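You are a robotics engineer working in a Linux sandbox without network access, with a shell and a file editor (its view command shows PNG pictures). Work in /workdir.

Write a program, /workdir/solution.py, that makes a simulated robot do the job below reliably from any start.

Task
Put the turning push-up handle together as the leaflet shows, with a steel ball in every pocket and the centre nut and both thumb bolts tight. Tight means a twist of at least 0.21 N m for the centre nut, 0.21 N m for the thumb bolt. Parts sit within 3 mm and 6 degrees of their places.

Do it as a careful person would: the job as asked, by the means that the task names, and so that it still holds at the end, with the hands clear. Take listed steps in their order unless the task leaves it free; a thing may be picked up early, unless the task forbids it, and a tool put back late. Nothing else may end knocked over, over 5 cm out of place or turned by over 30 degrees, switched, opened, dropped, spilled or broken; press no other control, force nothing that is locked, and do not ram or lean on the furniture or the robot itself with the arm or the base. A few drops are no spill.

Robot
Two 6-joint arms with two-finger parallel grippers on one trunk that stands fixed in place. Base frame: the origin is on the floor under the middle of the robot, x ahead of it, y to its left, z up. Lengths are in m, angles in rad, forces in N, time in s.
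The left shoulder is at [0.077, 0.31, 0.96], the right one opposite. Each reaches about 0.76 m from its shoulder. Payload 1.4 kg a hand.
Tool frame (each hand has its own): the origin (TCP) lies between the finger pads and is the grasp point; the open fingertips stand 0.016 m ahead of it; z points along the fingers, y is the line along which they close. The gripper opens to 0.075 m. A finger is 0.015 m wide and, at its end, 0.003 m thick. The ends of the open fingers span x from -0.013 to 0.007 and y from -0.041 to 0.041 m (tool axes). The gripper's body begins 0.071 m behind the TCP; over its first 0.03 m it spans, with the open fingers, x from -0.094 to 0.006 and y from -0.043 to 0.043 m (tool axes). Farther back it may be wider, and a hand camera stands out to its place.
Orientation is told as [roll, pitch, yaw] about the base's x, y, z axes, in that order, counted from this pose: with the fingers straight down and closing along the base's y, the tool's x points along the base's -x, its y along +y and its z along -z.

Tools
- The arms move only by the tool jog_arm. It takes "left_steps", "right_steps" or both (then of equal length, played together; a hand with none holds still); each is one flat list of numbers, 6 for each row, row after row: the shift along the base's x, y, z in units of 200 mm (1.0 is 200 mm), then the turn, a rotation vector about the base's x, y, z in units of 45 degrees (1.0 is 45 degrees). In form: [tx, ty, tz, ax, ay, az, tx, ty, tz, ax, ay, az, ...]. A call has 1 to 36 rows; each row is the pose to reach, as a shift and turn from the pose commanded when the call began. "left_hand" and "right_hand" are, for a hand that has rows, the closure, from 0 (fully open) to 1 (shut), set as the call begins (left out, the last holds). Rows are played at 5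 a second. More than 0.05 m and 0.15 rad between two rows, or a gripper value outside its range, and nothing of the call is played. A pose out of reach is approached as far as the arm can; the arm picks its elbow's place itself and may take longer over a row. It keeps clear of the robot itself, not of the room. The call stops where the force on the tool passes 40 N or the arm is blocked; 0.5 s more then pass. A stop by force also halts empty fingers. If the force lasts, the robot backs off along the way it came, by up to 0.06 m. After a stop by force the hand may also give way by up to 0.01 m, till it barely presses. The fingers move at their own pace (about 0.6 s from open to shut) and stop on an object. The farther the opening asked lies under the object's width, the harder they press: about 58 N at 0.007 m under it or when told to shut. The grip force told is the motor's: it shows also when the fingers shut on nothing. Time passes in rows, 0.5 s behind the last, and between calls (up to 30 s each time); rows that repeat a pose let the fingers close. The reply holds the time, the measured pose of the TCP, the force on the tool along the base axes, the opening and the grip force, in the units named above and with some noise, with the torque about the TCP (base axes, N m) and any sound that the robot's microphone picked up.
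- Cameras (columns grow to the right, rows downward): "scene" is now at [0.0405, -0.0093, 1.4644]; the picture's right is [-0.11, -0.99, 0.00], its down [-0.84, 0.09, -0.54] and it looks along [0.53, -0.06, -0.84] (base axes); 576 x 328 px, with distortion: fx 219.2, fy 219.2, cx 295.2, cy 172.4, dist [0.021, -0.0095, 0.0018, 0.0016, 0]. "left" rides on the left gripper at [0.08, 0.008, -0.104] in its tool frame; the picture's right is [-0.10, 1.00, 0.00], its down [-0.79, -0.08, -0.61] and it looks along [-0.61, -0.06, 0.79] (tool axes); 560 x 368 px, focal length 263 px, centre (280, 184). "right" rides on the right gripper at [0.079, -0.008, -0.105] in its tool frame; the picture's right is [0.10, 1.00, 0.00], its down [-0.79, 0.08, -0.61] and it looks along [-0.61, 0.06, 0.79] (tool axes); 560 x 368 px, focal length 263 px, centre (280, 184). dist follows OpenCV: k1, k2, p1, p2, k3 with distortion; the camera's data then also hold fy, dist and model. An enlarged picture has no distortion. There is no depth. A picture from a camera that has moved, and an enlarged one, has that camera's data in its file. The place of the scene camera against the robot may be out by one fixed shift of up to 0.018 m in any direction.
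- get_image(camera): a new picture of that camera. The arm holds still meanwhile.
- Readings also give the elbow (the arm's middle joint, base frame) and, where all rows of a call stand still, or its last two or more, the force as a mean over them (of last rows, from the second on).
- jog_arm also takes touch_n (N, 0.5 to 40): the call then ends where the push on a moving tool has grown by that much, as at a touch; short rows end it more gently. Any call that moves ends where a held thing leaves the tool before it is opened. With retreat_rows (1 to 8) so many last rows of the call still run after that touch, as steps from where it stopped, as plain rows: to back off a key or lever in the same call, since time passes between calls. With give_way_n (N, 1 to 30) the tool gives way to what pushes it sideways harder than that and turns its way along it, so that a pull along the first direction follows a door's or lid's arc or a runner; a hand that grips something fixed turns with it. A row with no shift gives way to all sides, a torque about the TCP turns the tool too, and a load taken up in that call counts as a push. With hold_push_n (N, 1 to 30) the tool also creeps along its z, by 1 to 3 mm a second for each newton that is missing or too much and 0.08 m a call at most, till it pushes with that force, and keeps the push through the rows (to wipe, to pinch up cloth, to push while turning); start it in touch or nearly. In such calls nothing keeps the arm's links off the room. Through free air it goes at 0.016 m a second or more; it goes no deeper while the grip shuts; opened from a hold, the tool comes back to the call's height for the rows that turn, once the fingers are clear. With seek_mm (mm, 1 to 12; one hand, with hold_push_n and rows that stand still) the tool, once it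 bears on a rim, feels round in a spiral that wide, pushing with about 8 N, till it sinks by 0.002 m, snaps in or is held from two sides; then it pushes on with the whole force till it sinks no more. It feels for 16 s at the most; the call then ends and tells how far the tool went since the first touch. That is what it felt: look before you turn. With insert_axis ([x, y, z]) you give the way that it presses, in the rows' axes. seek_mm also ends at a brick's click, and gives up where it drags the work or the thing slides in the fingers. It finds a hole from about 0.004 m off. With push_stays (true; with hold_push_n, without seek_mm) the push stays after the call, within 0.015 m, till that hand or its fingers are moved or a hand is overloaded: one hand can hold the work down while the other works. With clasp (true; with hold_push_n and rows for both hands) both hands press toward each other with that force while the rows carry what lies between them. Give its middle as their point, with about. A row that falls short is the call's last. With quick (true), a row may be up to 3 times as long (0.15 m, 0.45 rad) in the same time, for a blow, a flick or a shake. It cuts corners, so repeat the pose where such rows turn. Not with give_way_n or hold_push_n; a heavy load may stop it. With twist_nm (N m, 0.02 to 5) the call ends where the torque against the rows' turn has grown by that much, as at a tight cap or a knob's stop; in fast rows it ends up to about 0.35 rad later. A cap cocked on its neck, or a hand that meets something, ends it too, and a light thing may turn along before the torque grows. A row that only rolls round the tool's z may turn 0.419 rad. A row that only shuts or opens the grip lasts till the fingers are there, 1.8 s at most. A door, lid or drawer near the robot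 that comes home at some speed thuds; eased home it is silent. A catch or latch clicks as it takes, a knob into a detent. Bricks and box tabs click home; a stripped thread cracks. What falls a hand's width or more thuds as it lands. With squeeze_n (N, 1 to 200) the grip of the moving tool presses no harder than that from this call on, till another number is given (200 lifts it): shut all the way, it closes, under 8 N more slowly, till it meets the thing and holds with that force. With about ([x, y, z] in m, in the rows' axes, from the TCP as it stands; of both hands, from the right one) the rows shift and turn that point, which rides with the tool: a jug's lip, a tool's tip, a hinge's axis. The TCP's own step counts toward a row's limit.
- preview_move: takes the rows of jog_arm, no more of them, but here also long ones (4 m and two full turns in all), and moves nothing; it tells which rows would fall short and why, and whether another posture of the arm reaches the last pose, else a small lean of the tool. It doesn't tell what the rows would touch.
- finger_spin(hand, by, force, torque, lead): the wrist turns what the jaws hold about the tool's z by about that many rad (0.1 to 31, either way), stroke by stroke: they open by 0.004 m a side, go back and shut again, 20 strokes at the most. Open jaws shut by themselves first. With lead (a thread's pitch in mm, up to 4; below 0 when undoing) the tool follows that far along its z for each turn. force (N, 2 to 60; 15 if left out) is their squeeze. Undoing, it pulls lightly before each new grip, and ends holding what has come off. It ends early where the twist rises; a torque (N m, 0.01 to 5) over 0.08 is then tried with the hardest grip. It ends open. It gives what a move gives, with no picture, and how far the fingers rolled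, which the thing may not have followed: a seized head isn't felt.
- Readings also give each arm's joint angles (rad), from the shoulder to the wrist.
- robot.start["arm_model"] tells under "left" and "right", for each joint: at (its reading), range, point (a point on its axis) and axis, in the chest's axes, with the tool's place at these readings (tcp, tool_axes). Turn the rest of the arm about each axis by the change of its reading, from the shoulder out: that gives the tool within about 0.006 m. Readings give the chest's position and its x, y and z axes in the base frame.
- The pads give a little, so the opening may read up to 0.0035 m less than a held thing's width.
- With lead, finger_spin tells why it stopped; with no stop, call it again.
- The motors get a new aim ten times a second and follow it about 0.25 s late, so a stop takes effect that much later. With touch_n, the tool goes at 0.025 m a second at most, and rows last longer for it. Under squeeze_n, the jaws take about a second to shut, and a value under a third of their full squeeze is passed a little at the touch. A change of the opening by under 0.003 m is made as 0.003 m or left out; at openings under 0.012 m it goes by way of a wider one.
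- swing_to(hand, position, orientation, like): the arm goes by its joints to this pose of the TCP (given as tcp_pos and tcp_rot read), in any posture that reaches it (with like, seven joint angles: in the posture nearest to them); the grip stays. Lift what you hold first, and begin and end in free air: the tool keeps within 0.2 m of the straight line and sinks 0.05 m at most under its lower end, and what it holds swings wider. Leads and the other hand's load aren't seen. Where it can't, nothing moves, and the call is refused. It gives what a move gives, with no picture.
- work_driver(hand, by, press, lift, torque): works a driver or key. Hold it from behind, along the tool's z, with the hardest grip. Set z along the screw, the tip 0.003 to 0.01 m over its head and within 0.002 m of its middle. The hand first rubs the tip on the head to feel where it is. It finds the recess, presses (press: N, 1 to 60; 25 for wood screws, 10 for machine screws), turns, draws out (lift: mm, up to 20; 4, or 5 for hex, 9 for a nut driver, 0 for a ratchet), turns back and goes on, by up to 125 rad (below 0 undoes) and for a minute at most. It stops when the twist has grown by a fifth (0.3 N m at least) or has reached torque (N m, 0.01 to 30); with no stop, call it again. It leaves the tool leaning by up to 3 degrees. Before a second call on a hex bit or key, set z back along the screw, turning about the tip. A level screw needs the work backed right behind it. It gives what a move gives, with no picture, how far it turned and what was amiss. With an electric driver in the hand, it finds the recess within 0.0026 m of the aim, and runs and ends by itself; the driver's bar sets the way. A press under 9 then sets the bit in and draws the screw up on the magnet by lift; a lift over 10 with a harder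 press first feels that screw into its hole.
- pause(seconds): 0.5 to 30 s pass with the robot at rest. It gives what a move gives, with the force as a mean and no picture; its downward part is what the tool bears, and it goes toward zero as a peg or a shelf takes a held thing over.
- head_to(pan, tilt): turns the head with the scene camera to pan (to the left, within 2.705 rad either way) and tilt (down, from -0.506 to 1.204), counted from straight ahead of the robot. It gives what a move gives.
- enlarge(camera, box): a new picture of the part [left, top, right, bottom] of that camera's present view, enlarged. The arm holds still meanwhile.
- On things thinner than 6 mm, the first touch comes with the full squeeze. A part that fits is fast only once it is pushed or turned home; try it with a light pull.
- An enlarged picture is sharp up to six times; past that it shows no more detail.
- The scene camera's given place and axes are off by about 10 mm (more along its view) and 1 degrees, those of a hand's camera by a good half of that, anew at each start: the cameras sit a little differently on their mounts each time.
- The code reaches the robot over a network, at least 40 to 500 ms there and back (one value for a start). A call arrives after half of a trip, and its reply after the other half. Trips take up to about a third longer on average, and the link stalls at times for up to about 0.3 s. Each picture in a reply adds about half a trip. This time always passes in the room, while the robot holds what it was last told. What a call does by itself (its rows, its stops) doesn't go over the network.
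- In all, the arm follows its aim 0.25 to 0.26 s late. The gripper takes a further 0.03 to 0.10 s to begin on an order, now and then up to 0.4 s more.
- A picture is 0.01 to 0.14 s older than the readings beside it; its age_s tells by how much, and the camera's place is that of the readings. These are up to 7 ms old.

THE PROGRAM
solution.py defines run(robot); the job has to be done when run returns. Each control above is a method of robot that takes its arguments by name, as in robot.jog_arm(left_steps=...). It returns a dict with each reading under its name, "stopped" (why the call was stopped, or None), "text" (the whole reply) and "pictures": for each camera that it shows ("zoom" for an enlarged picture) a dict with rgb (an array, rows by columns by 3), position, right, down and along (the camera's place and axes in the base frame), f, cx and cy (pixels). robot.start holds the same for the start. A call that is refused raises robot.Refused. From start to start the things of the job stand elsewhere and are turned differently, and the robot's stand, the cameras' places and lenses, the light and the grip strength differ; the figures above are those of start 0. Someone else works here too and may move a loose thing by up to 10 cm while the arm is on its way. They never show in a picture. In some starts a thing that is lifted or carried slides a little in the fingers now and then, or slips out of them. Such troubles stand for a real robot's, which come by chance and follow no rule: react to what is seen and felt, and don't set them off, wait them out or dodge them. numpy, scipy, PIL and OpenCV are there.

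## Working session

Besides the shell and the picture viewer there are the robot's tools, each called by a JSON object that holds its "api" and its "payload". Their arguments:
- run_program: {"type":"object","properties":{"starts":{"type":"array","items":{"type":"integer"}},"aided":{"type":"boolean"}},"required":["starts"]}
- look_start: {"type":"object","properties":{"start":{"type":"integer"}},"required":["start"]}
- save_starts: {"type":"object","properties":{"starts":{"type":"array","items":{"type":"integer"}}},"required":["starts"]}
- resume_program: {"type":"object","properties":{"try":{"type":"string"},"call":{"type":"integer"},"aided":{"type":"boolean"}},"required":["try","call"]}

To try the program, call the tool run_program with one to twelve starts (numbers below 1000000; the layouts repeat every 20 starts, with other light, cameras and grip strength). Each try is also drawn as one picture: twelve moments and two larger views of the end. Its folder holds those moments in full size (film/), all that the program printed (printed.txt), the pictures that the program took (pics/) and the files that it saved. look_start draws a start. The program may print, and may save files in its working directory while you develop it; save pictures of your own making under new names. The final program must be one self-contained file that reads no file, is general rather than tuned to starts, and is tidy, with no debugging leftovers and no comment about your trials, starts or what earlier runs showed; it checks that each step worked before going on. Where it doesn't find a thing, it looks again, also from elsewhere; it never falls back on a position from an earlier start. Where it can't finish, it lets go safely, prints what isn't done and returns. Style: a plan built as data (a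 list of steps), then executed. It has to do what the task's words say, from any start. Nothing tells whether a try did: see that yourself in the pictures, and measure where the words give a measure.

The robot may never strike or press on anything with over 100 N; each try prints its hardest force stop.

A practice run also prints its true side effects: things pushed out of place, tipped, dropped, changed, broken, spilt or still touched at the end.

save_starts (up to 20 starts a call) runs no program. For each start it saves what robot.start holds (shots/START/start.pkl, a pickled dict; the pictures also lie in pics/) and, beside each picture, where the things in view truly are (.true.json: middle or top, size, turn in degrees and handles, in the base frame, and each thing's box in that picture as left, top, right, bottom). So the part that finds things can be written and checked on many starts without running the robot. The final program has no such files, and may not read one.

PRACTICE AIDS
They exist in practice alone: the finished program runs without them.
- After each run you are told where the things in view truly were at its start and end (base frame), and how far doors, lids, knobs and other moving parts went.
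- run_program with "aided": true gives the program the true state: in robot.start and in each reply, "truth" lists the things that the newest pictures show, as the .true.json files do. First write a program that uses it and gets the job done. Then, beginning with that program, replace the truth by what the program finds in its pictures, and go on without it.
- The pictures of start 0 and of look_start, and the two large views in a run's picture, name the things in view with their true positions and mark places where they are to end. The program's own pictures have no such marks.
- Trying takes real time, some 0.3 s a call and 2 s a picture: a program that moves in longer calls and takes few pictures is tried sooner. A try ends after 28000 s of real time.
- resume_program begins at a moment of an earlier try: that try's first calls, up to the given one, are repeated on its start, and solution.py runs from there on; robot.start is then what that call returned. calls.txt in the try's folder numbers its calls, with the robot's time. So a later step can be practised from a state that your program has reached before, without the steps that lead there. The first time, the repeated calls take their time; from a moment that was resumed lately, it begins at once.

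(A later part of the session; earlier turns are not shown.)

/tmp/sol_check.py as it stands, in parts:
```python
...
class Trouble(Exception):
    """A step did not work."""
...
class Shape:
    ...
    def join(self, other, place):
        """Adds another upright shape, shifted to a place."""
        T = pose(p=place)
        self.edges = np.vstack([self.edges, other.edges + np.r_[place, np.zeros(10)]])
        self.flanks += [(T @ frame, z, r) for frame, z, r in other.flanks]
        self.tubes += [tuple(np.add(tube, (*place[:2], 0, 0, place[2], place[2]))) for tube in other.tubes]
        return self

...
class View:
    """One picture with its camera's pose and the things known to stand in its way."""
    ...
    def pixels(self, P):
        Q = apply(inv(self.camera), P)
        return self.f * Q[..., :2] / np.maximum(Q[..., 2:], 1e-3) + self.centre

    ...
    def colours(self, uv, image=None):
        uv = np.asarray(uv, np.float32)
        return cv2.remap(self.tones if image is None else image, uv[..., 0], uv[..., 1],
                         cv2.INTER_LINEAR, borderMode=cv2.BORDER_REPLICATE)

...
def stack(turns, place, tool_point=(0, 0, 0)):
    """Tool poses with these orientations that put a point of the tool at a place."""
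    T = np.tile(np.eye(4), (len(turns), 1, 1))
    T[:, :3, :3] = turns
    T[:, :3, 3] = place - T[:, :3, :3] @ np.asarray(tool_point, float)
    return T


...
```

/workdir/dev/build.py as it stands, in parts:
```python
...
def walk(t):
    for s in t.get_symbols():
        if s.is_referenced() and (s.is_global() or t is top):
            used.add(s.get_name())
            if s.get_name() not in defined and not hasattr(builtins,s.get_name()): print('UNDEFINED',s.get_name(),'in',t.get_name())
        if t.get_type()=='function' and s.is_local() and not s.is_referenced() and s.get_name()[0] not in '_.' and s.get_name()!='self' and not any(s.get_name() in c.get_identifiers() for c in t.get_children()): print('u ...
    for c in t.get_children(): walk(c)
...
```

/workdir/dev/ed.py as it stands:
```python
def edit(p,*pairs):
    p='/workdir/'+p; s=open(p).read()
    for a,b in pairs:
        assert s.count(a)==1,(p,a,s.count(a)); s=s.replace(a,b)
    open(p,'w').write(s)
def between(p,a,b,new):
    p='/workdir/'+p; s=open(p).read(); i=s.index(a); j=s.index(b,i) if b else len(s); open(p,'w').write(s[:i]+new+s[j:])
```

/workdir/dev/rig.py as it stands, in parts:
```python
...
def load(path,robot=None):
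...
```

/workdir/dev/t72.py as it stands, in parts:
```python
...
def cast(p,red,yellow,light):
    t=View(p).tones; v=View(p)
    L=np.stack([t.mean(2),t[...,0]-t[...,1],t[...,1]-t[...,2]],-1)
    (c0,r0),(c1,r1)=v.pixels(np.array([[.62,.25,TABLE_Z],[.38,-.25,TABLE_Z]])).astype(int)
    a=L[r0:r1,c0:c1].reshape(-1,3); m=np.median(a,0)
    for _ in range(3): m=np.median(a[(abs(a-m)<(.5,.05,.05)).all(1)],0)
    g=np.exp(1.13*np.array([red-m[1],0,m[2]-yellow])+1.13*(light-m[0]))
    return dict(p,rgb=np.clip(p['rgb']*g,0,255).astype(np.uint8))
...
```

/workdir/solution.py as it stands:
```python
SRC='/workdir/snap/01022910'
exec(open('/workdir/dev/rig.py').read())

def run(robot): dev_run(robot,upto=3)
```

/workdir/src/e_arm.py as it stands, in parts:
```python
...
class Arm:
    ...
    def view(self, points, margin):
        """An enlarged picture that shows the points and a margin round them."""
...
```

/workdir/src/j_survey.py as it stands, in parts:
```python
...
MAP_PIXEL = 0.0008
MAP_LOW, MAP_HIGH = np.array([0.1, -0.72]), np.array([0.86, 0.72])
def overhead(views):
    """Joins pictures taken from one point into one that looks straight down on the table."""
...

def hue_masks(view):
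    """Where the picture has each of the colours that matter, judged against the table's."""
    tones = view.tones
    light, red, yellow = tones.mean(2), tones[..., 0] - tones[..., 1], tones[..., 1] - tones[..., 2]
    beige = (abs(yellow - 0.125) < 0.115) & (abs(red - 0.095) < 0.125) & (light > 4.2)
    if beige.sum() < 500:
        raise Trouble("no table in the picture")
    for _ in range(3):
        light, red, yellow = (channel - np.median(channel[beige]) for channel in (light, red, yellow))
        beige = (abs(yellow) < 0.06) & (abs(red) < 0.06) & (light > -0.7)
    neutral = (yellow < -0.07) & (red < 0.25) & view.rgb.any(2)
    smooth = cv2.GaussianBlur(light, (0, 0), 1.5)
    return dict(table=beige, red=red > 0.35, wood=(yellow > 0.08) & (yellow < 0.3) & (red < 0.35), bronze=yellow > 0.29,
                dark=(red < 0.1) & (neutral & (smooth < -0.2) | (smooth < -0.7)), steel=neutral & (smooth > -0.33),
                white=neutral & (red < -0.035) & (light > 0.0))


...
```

```bash
cd /workdir && export OMP_NUM_THREADS=1 OPENBLAS_NUM_THREADS=1; (python dev/t72.py 2 > pics/t72.txt 2>&1 &) ; cat > dev/t73.py <<'E'
# table colour in the start pictures
exec(open('/workdir/dev/off.py').read())
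for s in sorted(os.listdir('/workdir/shots'),key=int):
    st=pickle.load(open(f'/workdir/shots/{s}/start.pkl','rb')); o=s
    for c in ('scene','left','right'):
        v=View(st['pictures'][c]); t=v.tones
        P=np.array([(x,y,TABLE_Z) for x in np.arange(.36,.6,.01) for y in np.arange(-.25,.4,.01)])
        uv=v.pixels(P); ok=((uv>2)&(uv<v.size-3)).all(1)
        a=v.colours(uv[ok][None])[0] if ok.any() else np.zeros((0,3)); a=np.c_[a.mean(1),a[:,0]-a[:,1],a[:,1]-a[:,2]]
        a=a[(a[:,0]>4.3)&(abs(a[:,2]-.125)<.13)&(abs(a[:,1]-.095)<.14)]
        o+=' '+(' '.join('%.2f'%x for x in np.median(a,0)) if len(a)>50 else '-')+';'
    if int(s)>100: print(o)
E
python dev/t73.py
```

```text
308 4.98 0.05 0.08; 5.15 0.06 0.09; 5.07 0.06 0.10;
1001 4.98 0.06 0.10; 5.01 0.11 0.15; 4.99 0.08 0.12;
1002 4.85 0.12 0.14; 5.04 0.12 0.14; 4.96 0.09 0.12;
1003 4.93 0.11 0.11; 4.95 0.12 0.13; 4.71 0.13 0.14;
1004 4.94 0.09 0.14; 4.95 0.07 0.14; 4.87 0.09 0.12;
1005 4.91 0.10 0.12; 5.07 0.09 0.13; 5.15 0.17 0.18;
1006 4.89 0.11 0.15; 5.07 0.11 0.17; 5.02 0.10 0.16;
1007 5.09 0.09 0.10; 5.00 0.13 0.12; 5.06 0.08 0.09;
1008 4.95 0.09 0.09; 4.93 0.07 0.08; 5.09 0.10 0.11;
1009 5.03 0.11 0.13; 4.99 0.13 0.15; 5.17 0.10 0.10;
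1010 5.01 0.12 0.16; 4.87 0.11 0.15; 4.95 0.11 0.15;
1011 4.97 0.07 0.11; 4.96 0.09 0.12; 5.08 0.09 0.11;
1012 4.93 0.10 0.12; 4.95 0.10 0.13; 4.81 0.12 0.12;
1013 5.08 0.09 0.10; 5.07 0.08 0.09; 5.08 0.13 0.12;
1014 4.84 0.09 0.11; 5.05 0.08 0.13; 4.98 0.08 0.12;
1015 4.99 0.13 0.13; 5.11 0.09 0.11; 5.05 0.12 0.12;
1016 5.03 0.07 0.15; 4.96 0.12 0.18; 4.86 0.09 0.15;
1017 5.12 0.13 0.15; 5.27 0.11 0.11; 5.17 0.13 0.14;
1018 5.00 0.11 0.11; 4.89 0.12 0.13; 4.85 0.11 0.12;
1019 5.01 0.12 0.11; 5.02 0.12 0.12; 5.10 0.11 0.10;
```

```bash
cd /workdir && cat > dev/t74.py <<'E'
# relative colours of base etc. in the library maps
exec(open('/workdir/dev/off.py').read())
rows=[]
for f in sorted(glob.glob('/workdir/maps/*.pkl'),key=lambda f:int(f.split('/')[-1][:-4])):
    v=View(pickle.load(open(f,'rb'))); m=hue_masks(v); t=v.tones
    L=np.stack([t.mean(2),t[...,0]-t[...,1],t[...,1]-t[...,2]],-1); L-=np.median(L[m['table']],0)
    reg=np.zeros(L.shape[:2],bool); (c0,r0),(c1,r1)=v.pixels(np.array([[.6,.22,TABLE_Z],[.38,-.22,TABLE_Z]])).astype(int); reg[r0:r1,c0:c1]=1
    d=cv2.blur(m['dark'].astype(np.float32),(130,130))*reg; y,x=np.unravel_index(d.argmax(),d.shape)
    a=L[y-55:y+55,x-55:x+55].reshape(-1,3); rows.append(np.r_[np.median(a,0),np.percentile(a[:,0],90)])
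rows=np.array(rows); print('base light,red,yellow,light90'); print(rows.mean(0),rows.std(0),rows.min(0),rows.max(0))
E
python dev/t74.py; sleep 420; cat pics/t72.txt | cut -c1-200
```

```text
base light,red,yellow,light90
[-0.39  -0.091 -0.164 -0.344] [0.022 0.005 0.006 0.022] [-0.452 -0.103 -0.174 -0.379] [-0.315 -0.081 -0.147 -0.269]
0 base 0.93 n=18 weak=0.43 sheet=2
1 base 0.93 n=18 weak=0.43 sheet=2
2 base 0.93 n=18 weak=0.41 sheet=2
3 base 0.94 n=18 weak=0.29 sheet=2 | (0.17,0.17,4.75) lost ['ball'] extra ['ball'] sheet 2 half [0.8 1.8]
4 base 0.92 n=18 weak=0.41 sheet=2
5 base 0.95 n=18 weak=0.35 sheet=2
6 base 0.94 n=18 weak=0.43 sheet=2
7 base 0.94 n=18 weak=0.47 sheet=2
8 base 0.95 n=18 weak=0.5 sheet=2
9 base 0.92 n=18 weak=0.28 sheet=2
10 base 0.93 n=18 weak=0.47 sheet=2
11 base 0.95 n=18 weak=0.43 sheet=2
12 base 0.93 n=18 weak=0.46 sheet=2 | (0.09,0.21,5.42) no base | (0.13,0.21,5.42) no base
13 base 0.95 n=18 weak=0.43 sheet=2 | (0.13,0.05,5.42) lost ['ball'] extra ['ball'] sheet 2 half [-0.5 -1.9]
14 base 0.94 n=18 weak=0.42 sheet=2
15 base 0.92 n=18 weak=0.46 sheet=2 | (0.07,0.05,5.42) lost ['ball'] extra ['ball'] sheet 2 half [-1.3  1. ]
16 base 0.94 n=18 weak=0.38 sheet=2
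17 base 0.93 n=18 weak=0.45 sheet=2
18 base 0.91 n=18 weak=0.48 sheet=2 | (0.08,0.21,5.42) no base
19 base 0.95 n=18 weak=0.4 sheet=2 | (0.08,0.21,5.42) no base
101 base 0.94 n=18 weak=0.42 sheet=2
103 base 0.95 n=18 weak=0.4 sheet=2
104 base 0.93 n=18 weak=0.42 sheet=2 | (0.14,0.06,5.1) lost ['bolt'] extra ['bolt'] sheet 2 half [ 0.1 -0. ] | (0.11,0.21,5.42) no base
105 base 0.93 n=18 weak=0.31 sheet=2 | (0.16,0.18,5.42) lost [] extra [] sheet 2 half [ -0.1 -57. ]
106 base 0.93 n=18 weak=0.41 sheet=2
108 base 0.94 n=18 weak=0.48 sheet=2
109 base 0.91 n=18 weak=0.23 sheet=2 | (0.10,0.04,5.42) lost ['upright', 'ball', 'ball', 'ball', 'ball'] extra ['upright', 'ball', 'ball', 'ball', 'ball'] sheet 2 half [-0.1 -1.3]
110 base 0.92 n=18 weak=0.42 sheet=2
113 base 0.95 n=18 weak=0.37 sheet=2
114 base 0.95 n=18 weak=0.46 sheet=2
115 base 0.95 n=18 weak=0.53 sheet=2
118 base 0.95 n=18 weak=0.45 sheet=2 | (0.08,0.21,5.42) no base
```

```bash
cd /workdir && sleep 200; tail -n +33 pics/t72.txt | cut -c1-200; pkill -f t72.py; python - <<'E'
exec(open('/workdir/dev/ed.py').read())
edit('src/j_survey.py',
('''def hue_masks(view):
    """Where the picture has each of the colours that matter, judged against the table's."""
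    tones = view.tones
    light, red, yellow = tones.mean(2), tones[..., 0] - tones[..., 1], tones[..., 1] - tones[..., 2]
    beige = (abs(yellow - 0.125) < 0.115) & (abs(red - 0.095) < 0.125) & (light > 4.2)
    if beige.sum() < 500:
        raise Trouble("no table in the picture")
    for _ in range(3):
''','''def commonest_beige(light, red, yellow):
    """Where a picture has the commonest bright colour that could be the table's under some colour cast."""
    likely = (light > 4.2) * np.exp(light - (np.hypot(red - 0.095, yellow - 0.128) / 0.085) ** 2)
    counts, reds, yellows = np.histogram2d(red[::4, ::4].ravel(), yellow[::4, ::4].ravel(), 40, [(-0.1, 0.3)] * 2,
                                           weights=likely[::4, ::4].ravel())
    row, column = np.unravel_index(ndimage.gaussian_filter(counts, 1.5).argmax(), counts.shape)
    return (abs(red - reds[row]) < 0.045) & (abs(yellow - yellows[column]) < 0.045) & (light > 4.2)


def hue_masks(view):
    """Where the picture has each of the colours that matter, judged against the table's."""
    tones = view.tones
    light, red, yellow = tones.mean(2), tones[..., 0] - tones[..., 1], tones[..., 1] - tones[..., 2]
    beige = commonest_beige(light, red, yellow)
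    if beige.sum() < 500:
        raise Trouble("no table in the picture")
    for _ in range(2):
'''))
E
cat > dev/t75.py <<'E'
# does the table mask survive casts?
import sys; sys.argv=['x','0']
exec(open('/workdir/dev/t72.py').read().split("if __name__")[0])
def two(s):
    p=pickle.load(open(f'/workdir/maps/{s}.pkl','rb')); p=dict(p,rgb=p['rgb'][::2,::2],f=p['f']/2,cx=p['cx']/2,cy=p['cy']/2); ref=hue_masks(View(p))['table']; worst=(9,)
    for a in np.arange(8)*np.pi/4:
        for light in (4.6,5.42):
            c=(.095+.1*np.cos(a),.128+.1*np.sin(a),light); m=hue_masks(View(cast(p,*c)))['table']
            worst=min(worst,((m&ref).sum()/(m|ref).sum(),*c))
    return s,np.round(worst,2)
with Pool(2) as P:
    R=P.map(two,sorted((f.split('/')[-1][:-4] for f in glob.glob('/workdir/maps/*.pkl')),key=int))
for s,w in sorted(R,key=lambda r:r[1][0])[:6]: print(s,w)
E
OMP_NUM_THREADS=1 python dev/t75.py
```

```text
200 base 0.94 n=18 weak=0.44 sheet=2
202 base 0.94 n=18 weak=0.5 sheet=2
207 base 0.94 n=18 weak=0.42 sheet=2 | (0.08,0.21,4.75) lost ['bush'] extra [] sheet 2 half [0. 0.]
208 base 0.93 n=18 weak=0.38 sheet=2 | (0.18,0.10,5.42) no base | (0.12,0.21,5.42) no base
209 base 0.90 n=18 weak=0.25 sheet=2
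211 base 0.94 n=18 weak=0.54 sheet=2
212 base 0.93 n=18 weak=0.48 sheet=2
215 base 0.94 n=18 weak=0.51 sheet=2
216 base 0.93 n=18 weak=0.39 sheet=2
217 base 0.94 n=18 weak=0.44 sheet=2
218 base 0.95 n=18 weak=0.39 sheet=2
219 base 0.92 n=18 weak=0.29 sheet=2 | (0.06,0.05,5.42) lost ['ball', 'ball', 'ball'] extra ['ball', 'ball', 'ball'] sheet 2 half [-0. -0.]
301 base 0.95 n=18 weak=0.4 sheet=2
304 base 0.94 n=18 weak=0.39 sheet=2
306 base 0.91 n=18 weak=0.49 sheet=2
308 base 0.95 n=18 weak=0.45 sheet=2 | (0.06,0.05,5.42) lost ['ball'] extra ['ball'] sheet 2 half [0. 0.]
313 base 0.94 n=18 weak=0.37 sheet=2
328 base 0.94 n=18 weak=0.39 sheet=2 | (0.17,0.09,5.1) lost ['ball'] extra ['ball'] sheet 2 half [ 0.9 -0.1]
348 base 0.90 n=18 weak=0.35 sheet=2
368 base 0.93 n=18 weak=0.43 sheet=2
0 [0.   0.17 0.2  5.42]
1 [0.   0.17 0.2  4.6 ]
2 [0.   0.17 0.2  5.42]
3 [0.   0.1  0.23 4.6 ]
5 [0.   0.17 0.2  5.42]
6 [0.   0.17 0.2  5.42]
```

```bash
cd /workdir && cat > dev/t76.py <<'E'
import sys; sys.argv=['x','0']
exec(open('/workdir/dev/t72.py').read().split("if __name__")[0])
def chans(p):
    t=View(p).tones; return t.mean(2),t[...,0]-t[...,1],t[...,1]-t[...,2]
def mode(L,sd,sg,pw):
    light,red,yellow=L
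    likely=(light>4.2)*np.exp(pw*light-(np.hypot(red-.095,yellow-.128)/sd)**2)
    c,r,y=np.histogram2d(red.ravel(),yellow.ravel(),40,[(-.1,.3)]*2,weights=likely.ravel())
    c=ndimage.gaussian_filter(c,sg); i,j=np.unravel_index(c.argmax(),c.shape); return r[i]+.005,y[j]+.005
PAR=list(itertools.product((.085,.12,.16,9),(1.5,3),(0,1)))
def two(s):
    p=pickle.load(open(f'/workdir/maps/{s}.pkl','rb')); p=dict(p,rgb=p['rgb'][::4,::4],f=p['f']/4,cx=p['cx']/4,cy=p['cy']/4); out=np.zeros((len(PAR),3))
    for k,R in enumerate((.07,.1,.125)):
      for a in np.arange(8)*np.pi/4:
        for light in (4.6,5.0,5.42):
            c=(.095+R*np.cos(a),.128+R*np.sin(a),light); L=chans(cast(p,*c))
            for n,par in enumerate(PAR): out[n,k]+=np.hypot(*(np.subtract(mode(L,*par),c[:2])))>.04
    return out
with Pool(2) as P: R=sum(P.map(two,sorted((f.split('/')[-1][:-4] for f in glob.glob('/workdir/maps/*.pkl')),key=int)[::3]))
for par,r in zip(PAR,R): print(par,r)
E
OMP_NUM_THREADS=1 python dev/t76.py
```

```text
(0.085, 1.5, 0) [ 21.  90. 144.]
(0.085, 1.5, 1) [ 10.  82. 144.]
(0.085, 3, 0) [ 15.  78. 134.]
(0.085, 3, 1) [  4.  72. 132.]
(0.12, 1.5, 0) [20. 60. 99.]
(0.12, 1.5, 1) [ 13.  44. 102.]
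(0.12, 3, 0) [ 6. 52. 79.]
(0.12, 3, 1) [ 1. 25. 82.]
(0.16, 1.5, 0) [21. 46. 75.]
(0.16, 1.5, 1) [18. 38. 72.]
(0.16, 3, 0) [ 2. 29. 59.]
(0.16, 3, 1) [ 0.  8. 41.]
(9, 1.5, 0) [66. 58. 57.]
(9, 1.5, 1) [87. 97. 88.]
(9, 3, 0) [39. 34. 63.]
(9, 3, 1) [46. 53. 65.]
```

```bash
cd /workdir && python - <<'E'
s=open('/workdir/dev/t76.py').read()
s=s.replace("likely=(light>4.2)*","X=MAP_HIGH[0]-4*MAP_PIXEL*np.arange(light.shape[0])[:,None]; Y=MAP_HIGH[1]-4*MAP_PIXEL*np.arange(light.shape[1])\n    likely=np.exp(-((X-.47)/.13)**2-((Y-.05)/.4)**2)*(light>4.2)*")
s=s.replace("(.085,.12,.16,9),(1.5,3)","(.12,.16,.25),(2,3)")
open('/workdir/dev/t76.py','w').write(s)
E
OMP_NUM_THREADS=1 python dev/t76.py
```

```text
(0.12, 2, 0) [ 7. 19. 40.]
(0.12, 2, 1) [ 3. 18. 33.]
(0.12, 3, 0) [ 0. 10. 29.]
(0.12, 3, 1) [ 0.  9. 26.]
(0.16, 2, 0) [ 7. 12. 19.]
(0.16, 2, 1) [ 2. 10. 21.]
(0.16, 3, 0) [ 0.  0. 21.]
(0.16, 3, 1) [ 0.  3. 18.]
(0.25, 2, 0) [ 8.  9. 15.]
(0.25, 2, 1) [ 3.  8. 14.]
(0.25, 3, 0) [ 1.  2. 14.]
(0.25, 3, 1) [ 0.  2. 16.]
```

```bash
cd /workdir && python - <<'E'
s=open('/workdir/dev/t76.py').read()
s=s.replace("for n,par in enumerate(PAR): out","m=mode(L,.16,2,1)\n            if np.hypot(*np.subtract(m,c[:2]))>.04 and R<.11: print(s,np.round(c,2),np.round(m,2))\n            for n,par in enumerate(PAR[:1]): out")
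open('/workdir/dev/t77.py','w').write(s)
E
OMP_NUM_THREADS=1 python dev/t77.py | head -14
```

```text
3 [0.2  0.13 5.42] [0.16 0.14]
18 [0.05 0.08 5.42] [0.08 0.12]
18 [0.2  0.13 5.42] [0.22 0.16]
18 [0.02 0.06 5.42] [0.05 0.1 ]
18 [0.09 0.03 5.42] [0.12 0.06]
18 [0.17 0.06 5.42] [0.19 0.08]
(0.12, 2, 0) [ 7. 19. 40.]
(0.12, 2, 1) [0. 0. 0.]
(0.12, 3, 0) [0. 0. 0.]
(0.12, 3, 1) [0. 0. 0.]
(0.16, 2, 0) [0. 0. 0.]
(0.16, 2, 1) [0. 0. 0.]
(0.16, 3, 0) [0. 0. 0.]
(0.16, 3, 1) [0. 0. 0.]
```

```bash
cd /workdir && python - <<'E'
exec(open('/workdir/dev/ed.py').read())
between('src/j_survey.py','def commonest_beige','def hue_masks','''def commonest_beige(light, red, yellow):
    """Where a picture from overhead has the colour that is commonest ahead of the robot, and about a bright beige."""
    x, y = MAP_HIGH[:, None, None] - MAP_PIXEL * np.indices(light.shape)
    doubt = ((x - 0.47) / 0.13) ** 2 + (y / 0.4) ** 2 + (np.hypot(red - 0.095, yellow - 0.128) / 0.16) ** 2
    counts, reds, yellows = np.histogram2d(red.ravel(), yellow.ravel(), 40, [(-0.1, 0.3)] * 2,
                                           weights=((light > 4.2) * np.exp(light - doubt)).ravel())
    row, column = np.unravel_index(ndimage.gaussian_filter(counts, 3).argmax(), counts.shape)
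    return (abs(red - reds[row]) < 0.05) & (abs(yellow - yellows[column]) < 0.05) & (light > 4.2)


''')
E
sed -n 20,52p src/j_survey.py; OMP_NUM_THREADS=1 python dev/t75.py
```

```text
    return View(dict(rgb=(total / weights[..., None]).astype(np.uint8), f=(eye[2] - TABLE_Z) / MAP_PIXEL, cx=cx, cy=cy,
                     right=-EY, down=-EX, along=-EZ, position=eye))


def commonest_beige(light, red, yellow):
    """Where a picture from overhead has the colour that is commonest ahead of the robot, and about a bright beige."""
    x, y = MAP_HIGH[:, None, None] - MAP_PIXEL * np.indices(light.shape)
    doubt = ((x - 0.47) / 0.13) ** 2 + (y / 0.4) ** 2 + (np.hypot(red - 0.095, yellow - 0.128) / 0.16) ** 2
    counts, reds, yellows = np.histogram2d(red.ravel(), yellow.ravel(), 40, [(-0.1, 0.3)] * 2,
                                           weights=((light > 4.2) * np.exp(light - doubt)).ravel())
    row, column = np.unravel_index(ndimage.gaussian_filter(counts, 3).argmax(), counts.shape)
    return (abs(red - reds[row]) < 0.05) & (abs(yellow - yellows[column]) < 0.05) & (light > 4.2)


def hue_masks(view):
    """Where the picture has each of the colours that matter, judged against the table's."""
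    tones = view.tones
    light, red, yellow = tones.mean(2), tones[..., 0] - tones[..., 1], tones[..., 1] - tones[..., 2]
    beige = commonest_beige(light, red, yellow)
    if beige.sum() < 500:
        raise Trouble("no table in the picture")
    for _ in range(2):
        light, red, yellow = (channel - np.median(channel[beige]) for channel in (light, red, yellow))
        beige = (abs(yellow) < 0.06) & (abs(red) < 0.06) & (light > -0.7)
    neutral = (yellow < -0.07) & (red < 0.25) & view.rgb.any(2)
    smooth = cv2.GaussianBlur(light, (0, 0), 1.5)
    return dict(table=beige, red=red > 0.35, wood=(yellow > 0.08) & (yellow < 0.3) & (red < 0.35), bronze=yellow > 0.29,
                dark=(red < 0.1) & (neutral & (smooth < -0.2) | (smooth < -0.7)), steel=neutral & (smooth > -0.33),
                white=neutral & (red < -0.035) & (light > 0.0))


def disk(radius):
    return cv2.getStructuringElement(cv2.MORPH_ELLIPSE, (2 * int(radius / MAP_PIXEL) + 1,) * 2)
0 [0.   0.2  0.13 5.42]
2 [0.   0.2  0.13 5.42]
4 [0.   0.17 0.2  5.42]
5 [0.   0.17 0.2  5.42]
6 [0.   0.1  0.23 5.42]
7 [0.   0.17 0.2  5.42]
```

```bash
cd /workdir && sed -i "s/p=dict(p,rgb=p\['rgb'\]\[::2,::2\],f=p\['f'\]\/2,cx=p\['cx'\]\/2,cy=p\['cy'\]\/2); //; s/key=int))$/key=int)[::2])/" dev/t75.py && time OMP_NUM_THREADS=1 python dev/t75.py
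```

```text
104 [0.47 0.2  0.13 5.42]
4 [0.59 0.2  0.13 5.42]
348 [0.63 0.2  0.13 5.42]
8 [0.64 0.2  0.13 5.42]
109 [0.72 0.2  0.13 5.42]
14 [0.73 0.2  0.13 5.42]
real	1m20.625s
user	2m10.244s
sys	0m12.850s
```

```bash
cd /workdir && cat > dev/t78.py <<'E'
exec(open('/workdir/dev/off.py').read())
o=[]
for s in sorted(os.listdir('/workdir/shots'),key=int)[20:]:
    st=pickle.load(open(f'/workdir/shots/{s}/start.pkl','rb'))
    for c in ('left','right'):
        v=overhead([View(st['pictures'][c])]); t=v.tones
        try: m=hue_masks(v)['table']
        except Trouble as e: o.append(f'{s}{c[0]} none'); continue
        a=np.median(t[m],0); o.append(f'{s}{c[0]} {a[0]-a[1]:.2f},{a[1]-a[2]:.2f} {m.sum()*MAP_PIXEL**2:.2f}')
print(' | '.join(o))
E
OMP_NUM_THREADS=1 python dev/t78.py; export OMP_NUM_THREADS=1 OPENBLAS_NUM_THREADS=1; python dev/t72.py 2 12 18 19 104 118 208 308 105 109 219 | cut -c1-200
```

```text
308l 0.05,0.09 0.12 | 308r 0.07,0.11 0.20 | 1001l 0.12,0.17 0.22 | 1001r 0.09,0.14 0.20 | 1002l 0.12,0.15 0.19 | 1002r 0.10,0.13 0.17 | 1003l 0.14,0.16 0.15 | 1003r 0.15,0.15 0.18 | 1004l 0.07,0.14 0.19 | 1004r 0.12,0.15 0.12 | 1005l 0.10,0.15 0.10 | 1005r 0.19,0.21 0.13 | 1006l 0.12,0.17 0.11 | 1006r 0.12,0.17 0.16 | 1007l 0.13,0.14 0.18 | 1007r 0.09,0.10 0.10 | 1008l 0.07,0.09 0.21 | 1008r 0.11,0.10 0.12 | 1009l 0.15,0.17 0.12 | 1009r 0.09,0.08 0.10 | 1010l 0.11,0.16 0.13 | 1010r 0.12,0.16 0.16 | 1011l 0.09,0.12 0.19 | 1011r 0.09,0.12 0.18 | 1012l 0.13,0.15 0.17 | 1012r 0.13,0.11 0.20 | 1013l 0.09,0.10 0.08 | 1013r 0.13,0.12 0.12 | 1014l 0.08,0.14 0.15 | 1014r 0.10,0.14 0.19 | 1015l 0.10,0.12 0.09 | 1015r 0.12,0.13 0.19 | 1016l 0.14,0.21 0.15 | 1016r 0.10,0.15 0.15 | 1017l 0.11,0.12 0.11 | 1017r 0.13,0.14 0.14 | 1018l 0.12,0.12 0.10 | 1018r 0.11,0.12 0.13 | 1019l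 0.12,0.14 0.22 | 1019r 0.13,0.11 0.12
12 base 0.93 n=18 weak=0.46 sheet=2
18 base 0.91 n=18 weak=0.48 sheet=2
19 base 0.95 n=18 weak=0.4 sheet=2
104 base 0.93 n=18 weak=0.42 sheet=2 | (0.14,0.06,5.1) lost ['bolt'] extra ['bolt'] sheet 2 half [ 0.2 -0. ] | (0.11,0.21,5.42) lost ['block', 'bolt', 'bolt'] extra ['bolt'] sheet 2 half [  -3.3 -126.
118 base 0.95 n=18 weak=0.45 sheet=2
208 base 0.93 n=18 weak=0.38 sheet=2 | (0.18,0.10,5.42) no base
308 base 0.95 n=18 weak=0.45 sheet=2 | (0.06,0.05,5.42) lost ['ball'] extra ['ball'] sheet 2 half [0. 0.]
105 base 0.93 n=18 weak=0.31 sheet=2 | (0.16,0.18,5.42) lost [] extra [] sheet 2 half [ -0.1 -57.4]
109 base 0.91 n=18 weak=0.23 sheet=2 | (0.10,0.04,5.42) lost ['upright', 'ball', 'ball', 'ball', 'ball'] extra ['upright', 'ball', 'ball', 'ball', 'ball'] sheet 2 half [-0.1 -1.2]
219 base 0.92 n=18 weak=0.29 sheet=2 | (0.06,0.05,5.42) lost ['ball', 'ball', 'ball'] extra ['ball', 'ball', 'ball'] sheet 2 half [-0. -0.]
```

```bash
cd /workdir && python dev/build.py /workdir/solution.py && head -32 solution.py && grep -nE "DEV|note\(|_dev|surveyed|open\(|traceback|mm\(" solution.py | head; python -m pyflakes solution.py 2>/dev/null | head; awk 'length>125' solution.py | wc -l; python -c "
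import ast,re
s=open('/workdir/solution.py').read(); t=ast.parse(s)
names=[n.name for n in ast.walk(t) if isinstance(n,(ast.FunctionDef,ast.ClassDef))]+[x.id for n in t.body if isinstance(n,ast.Assign) for tg in n.targets for x in ast.walk(tg) if isinstance(x,ast.Name)]
print('unused',[n for n in names if len(re.findall(r'\b'+n+r'\b',s))<2])
exec(compile(s,'s','exec'),{'__name__':'builtins'}); print('imports ok')"; cp solution.py snap/solution_062.py; rm -rf snap/final2; cp -r src snap/final2
```

```text
unused local T in join
unused local frame in skin
unused local heights in skin
unused local gap in finger_points
unused local side in finger_points
unused local gap in hand_spheres
unused local xx in slopes
unused local xy in slopes
unused local yy in slopes
unused local strength in slopes
unused local step in sweep
unused local ignore in solids
unused local thing in screens
unused local ignore in screens
unused local fixed in solve
unused local prior in search
unused local upright in genexpr
unused local T in alike
unused local ignore in picking
unused local before in expect
unused local grow in silhouette
unused local half in silhouette
unused local turn in rests
unused local height in rests
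unused local ys in free_spots
unused local kind in loose
unused local targets in fetch
unused local rise in fetch
unused local prices in fetch
unused local lag in stroke
unused local lag in fit_upright
unused local across in see_uprights
unused local aside in see_uprights
unused globals []
unused methods []
unread attributes []
2638 lines; over 125: 0
"""Assembles the turning push-up handle: balls, bush, disc, nut, uprights, bar, bolts.

Parts are found with the head camera and measured by fitting edge models to the hand
cameras' pictures. The arms are calibrated on the handle's base at the start. The job
itself is the list PLAN at the end of this file.
"""
import collections
import contextlib
import functools
import itertools
from dataclasses import dataclass

import cv2
import numpy as np
from scipy import ndimage
from scipy.optimize import least_squares
from scipy.spatial import ConvexHull
from scipy.spatial.transform import Rotation

# ---------------------------------------------------------------- geometry

EX, EY, EZ = np.eye(3)
DEG = np.pi / 180
TABLE_Z = 0.74


class Trouble(Exception):
    """A step did not work."""


def unit(v):
    return v / (np.linalg.norm(v, axis=-1, keepdims=True) + 1e-12)
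699:        self.note(robot.start)
704:    def note(self, reply):
772:            self.note(reply)
0
unused ['__add__']
imports ok
```

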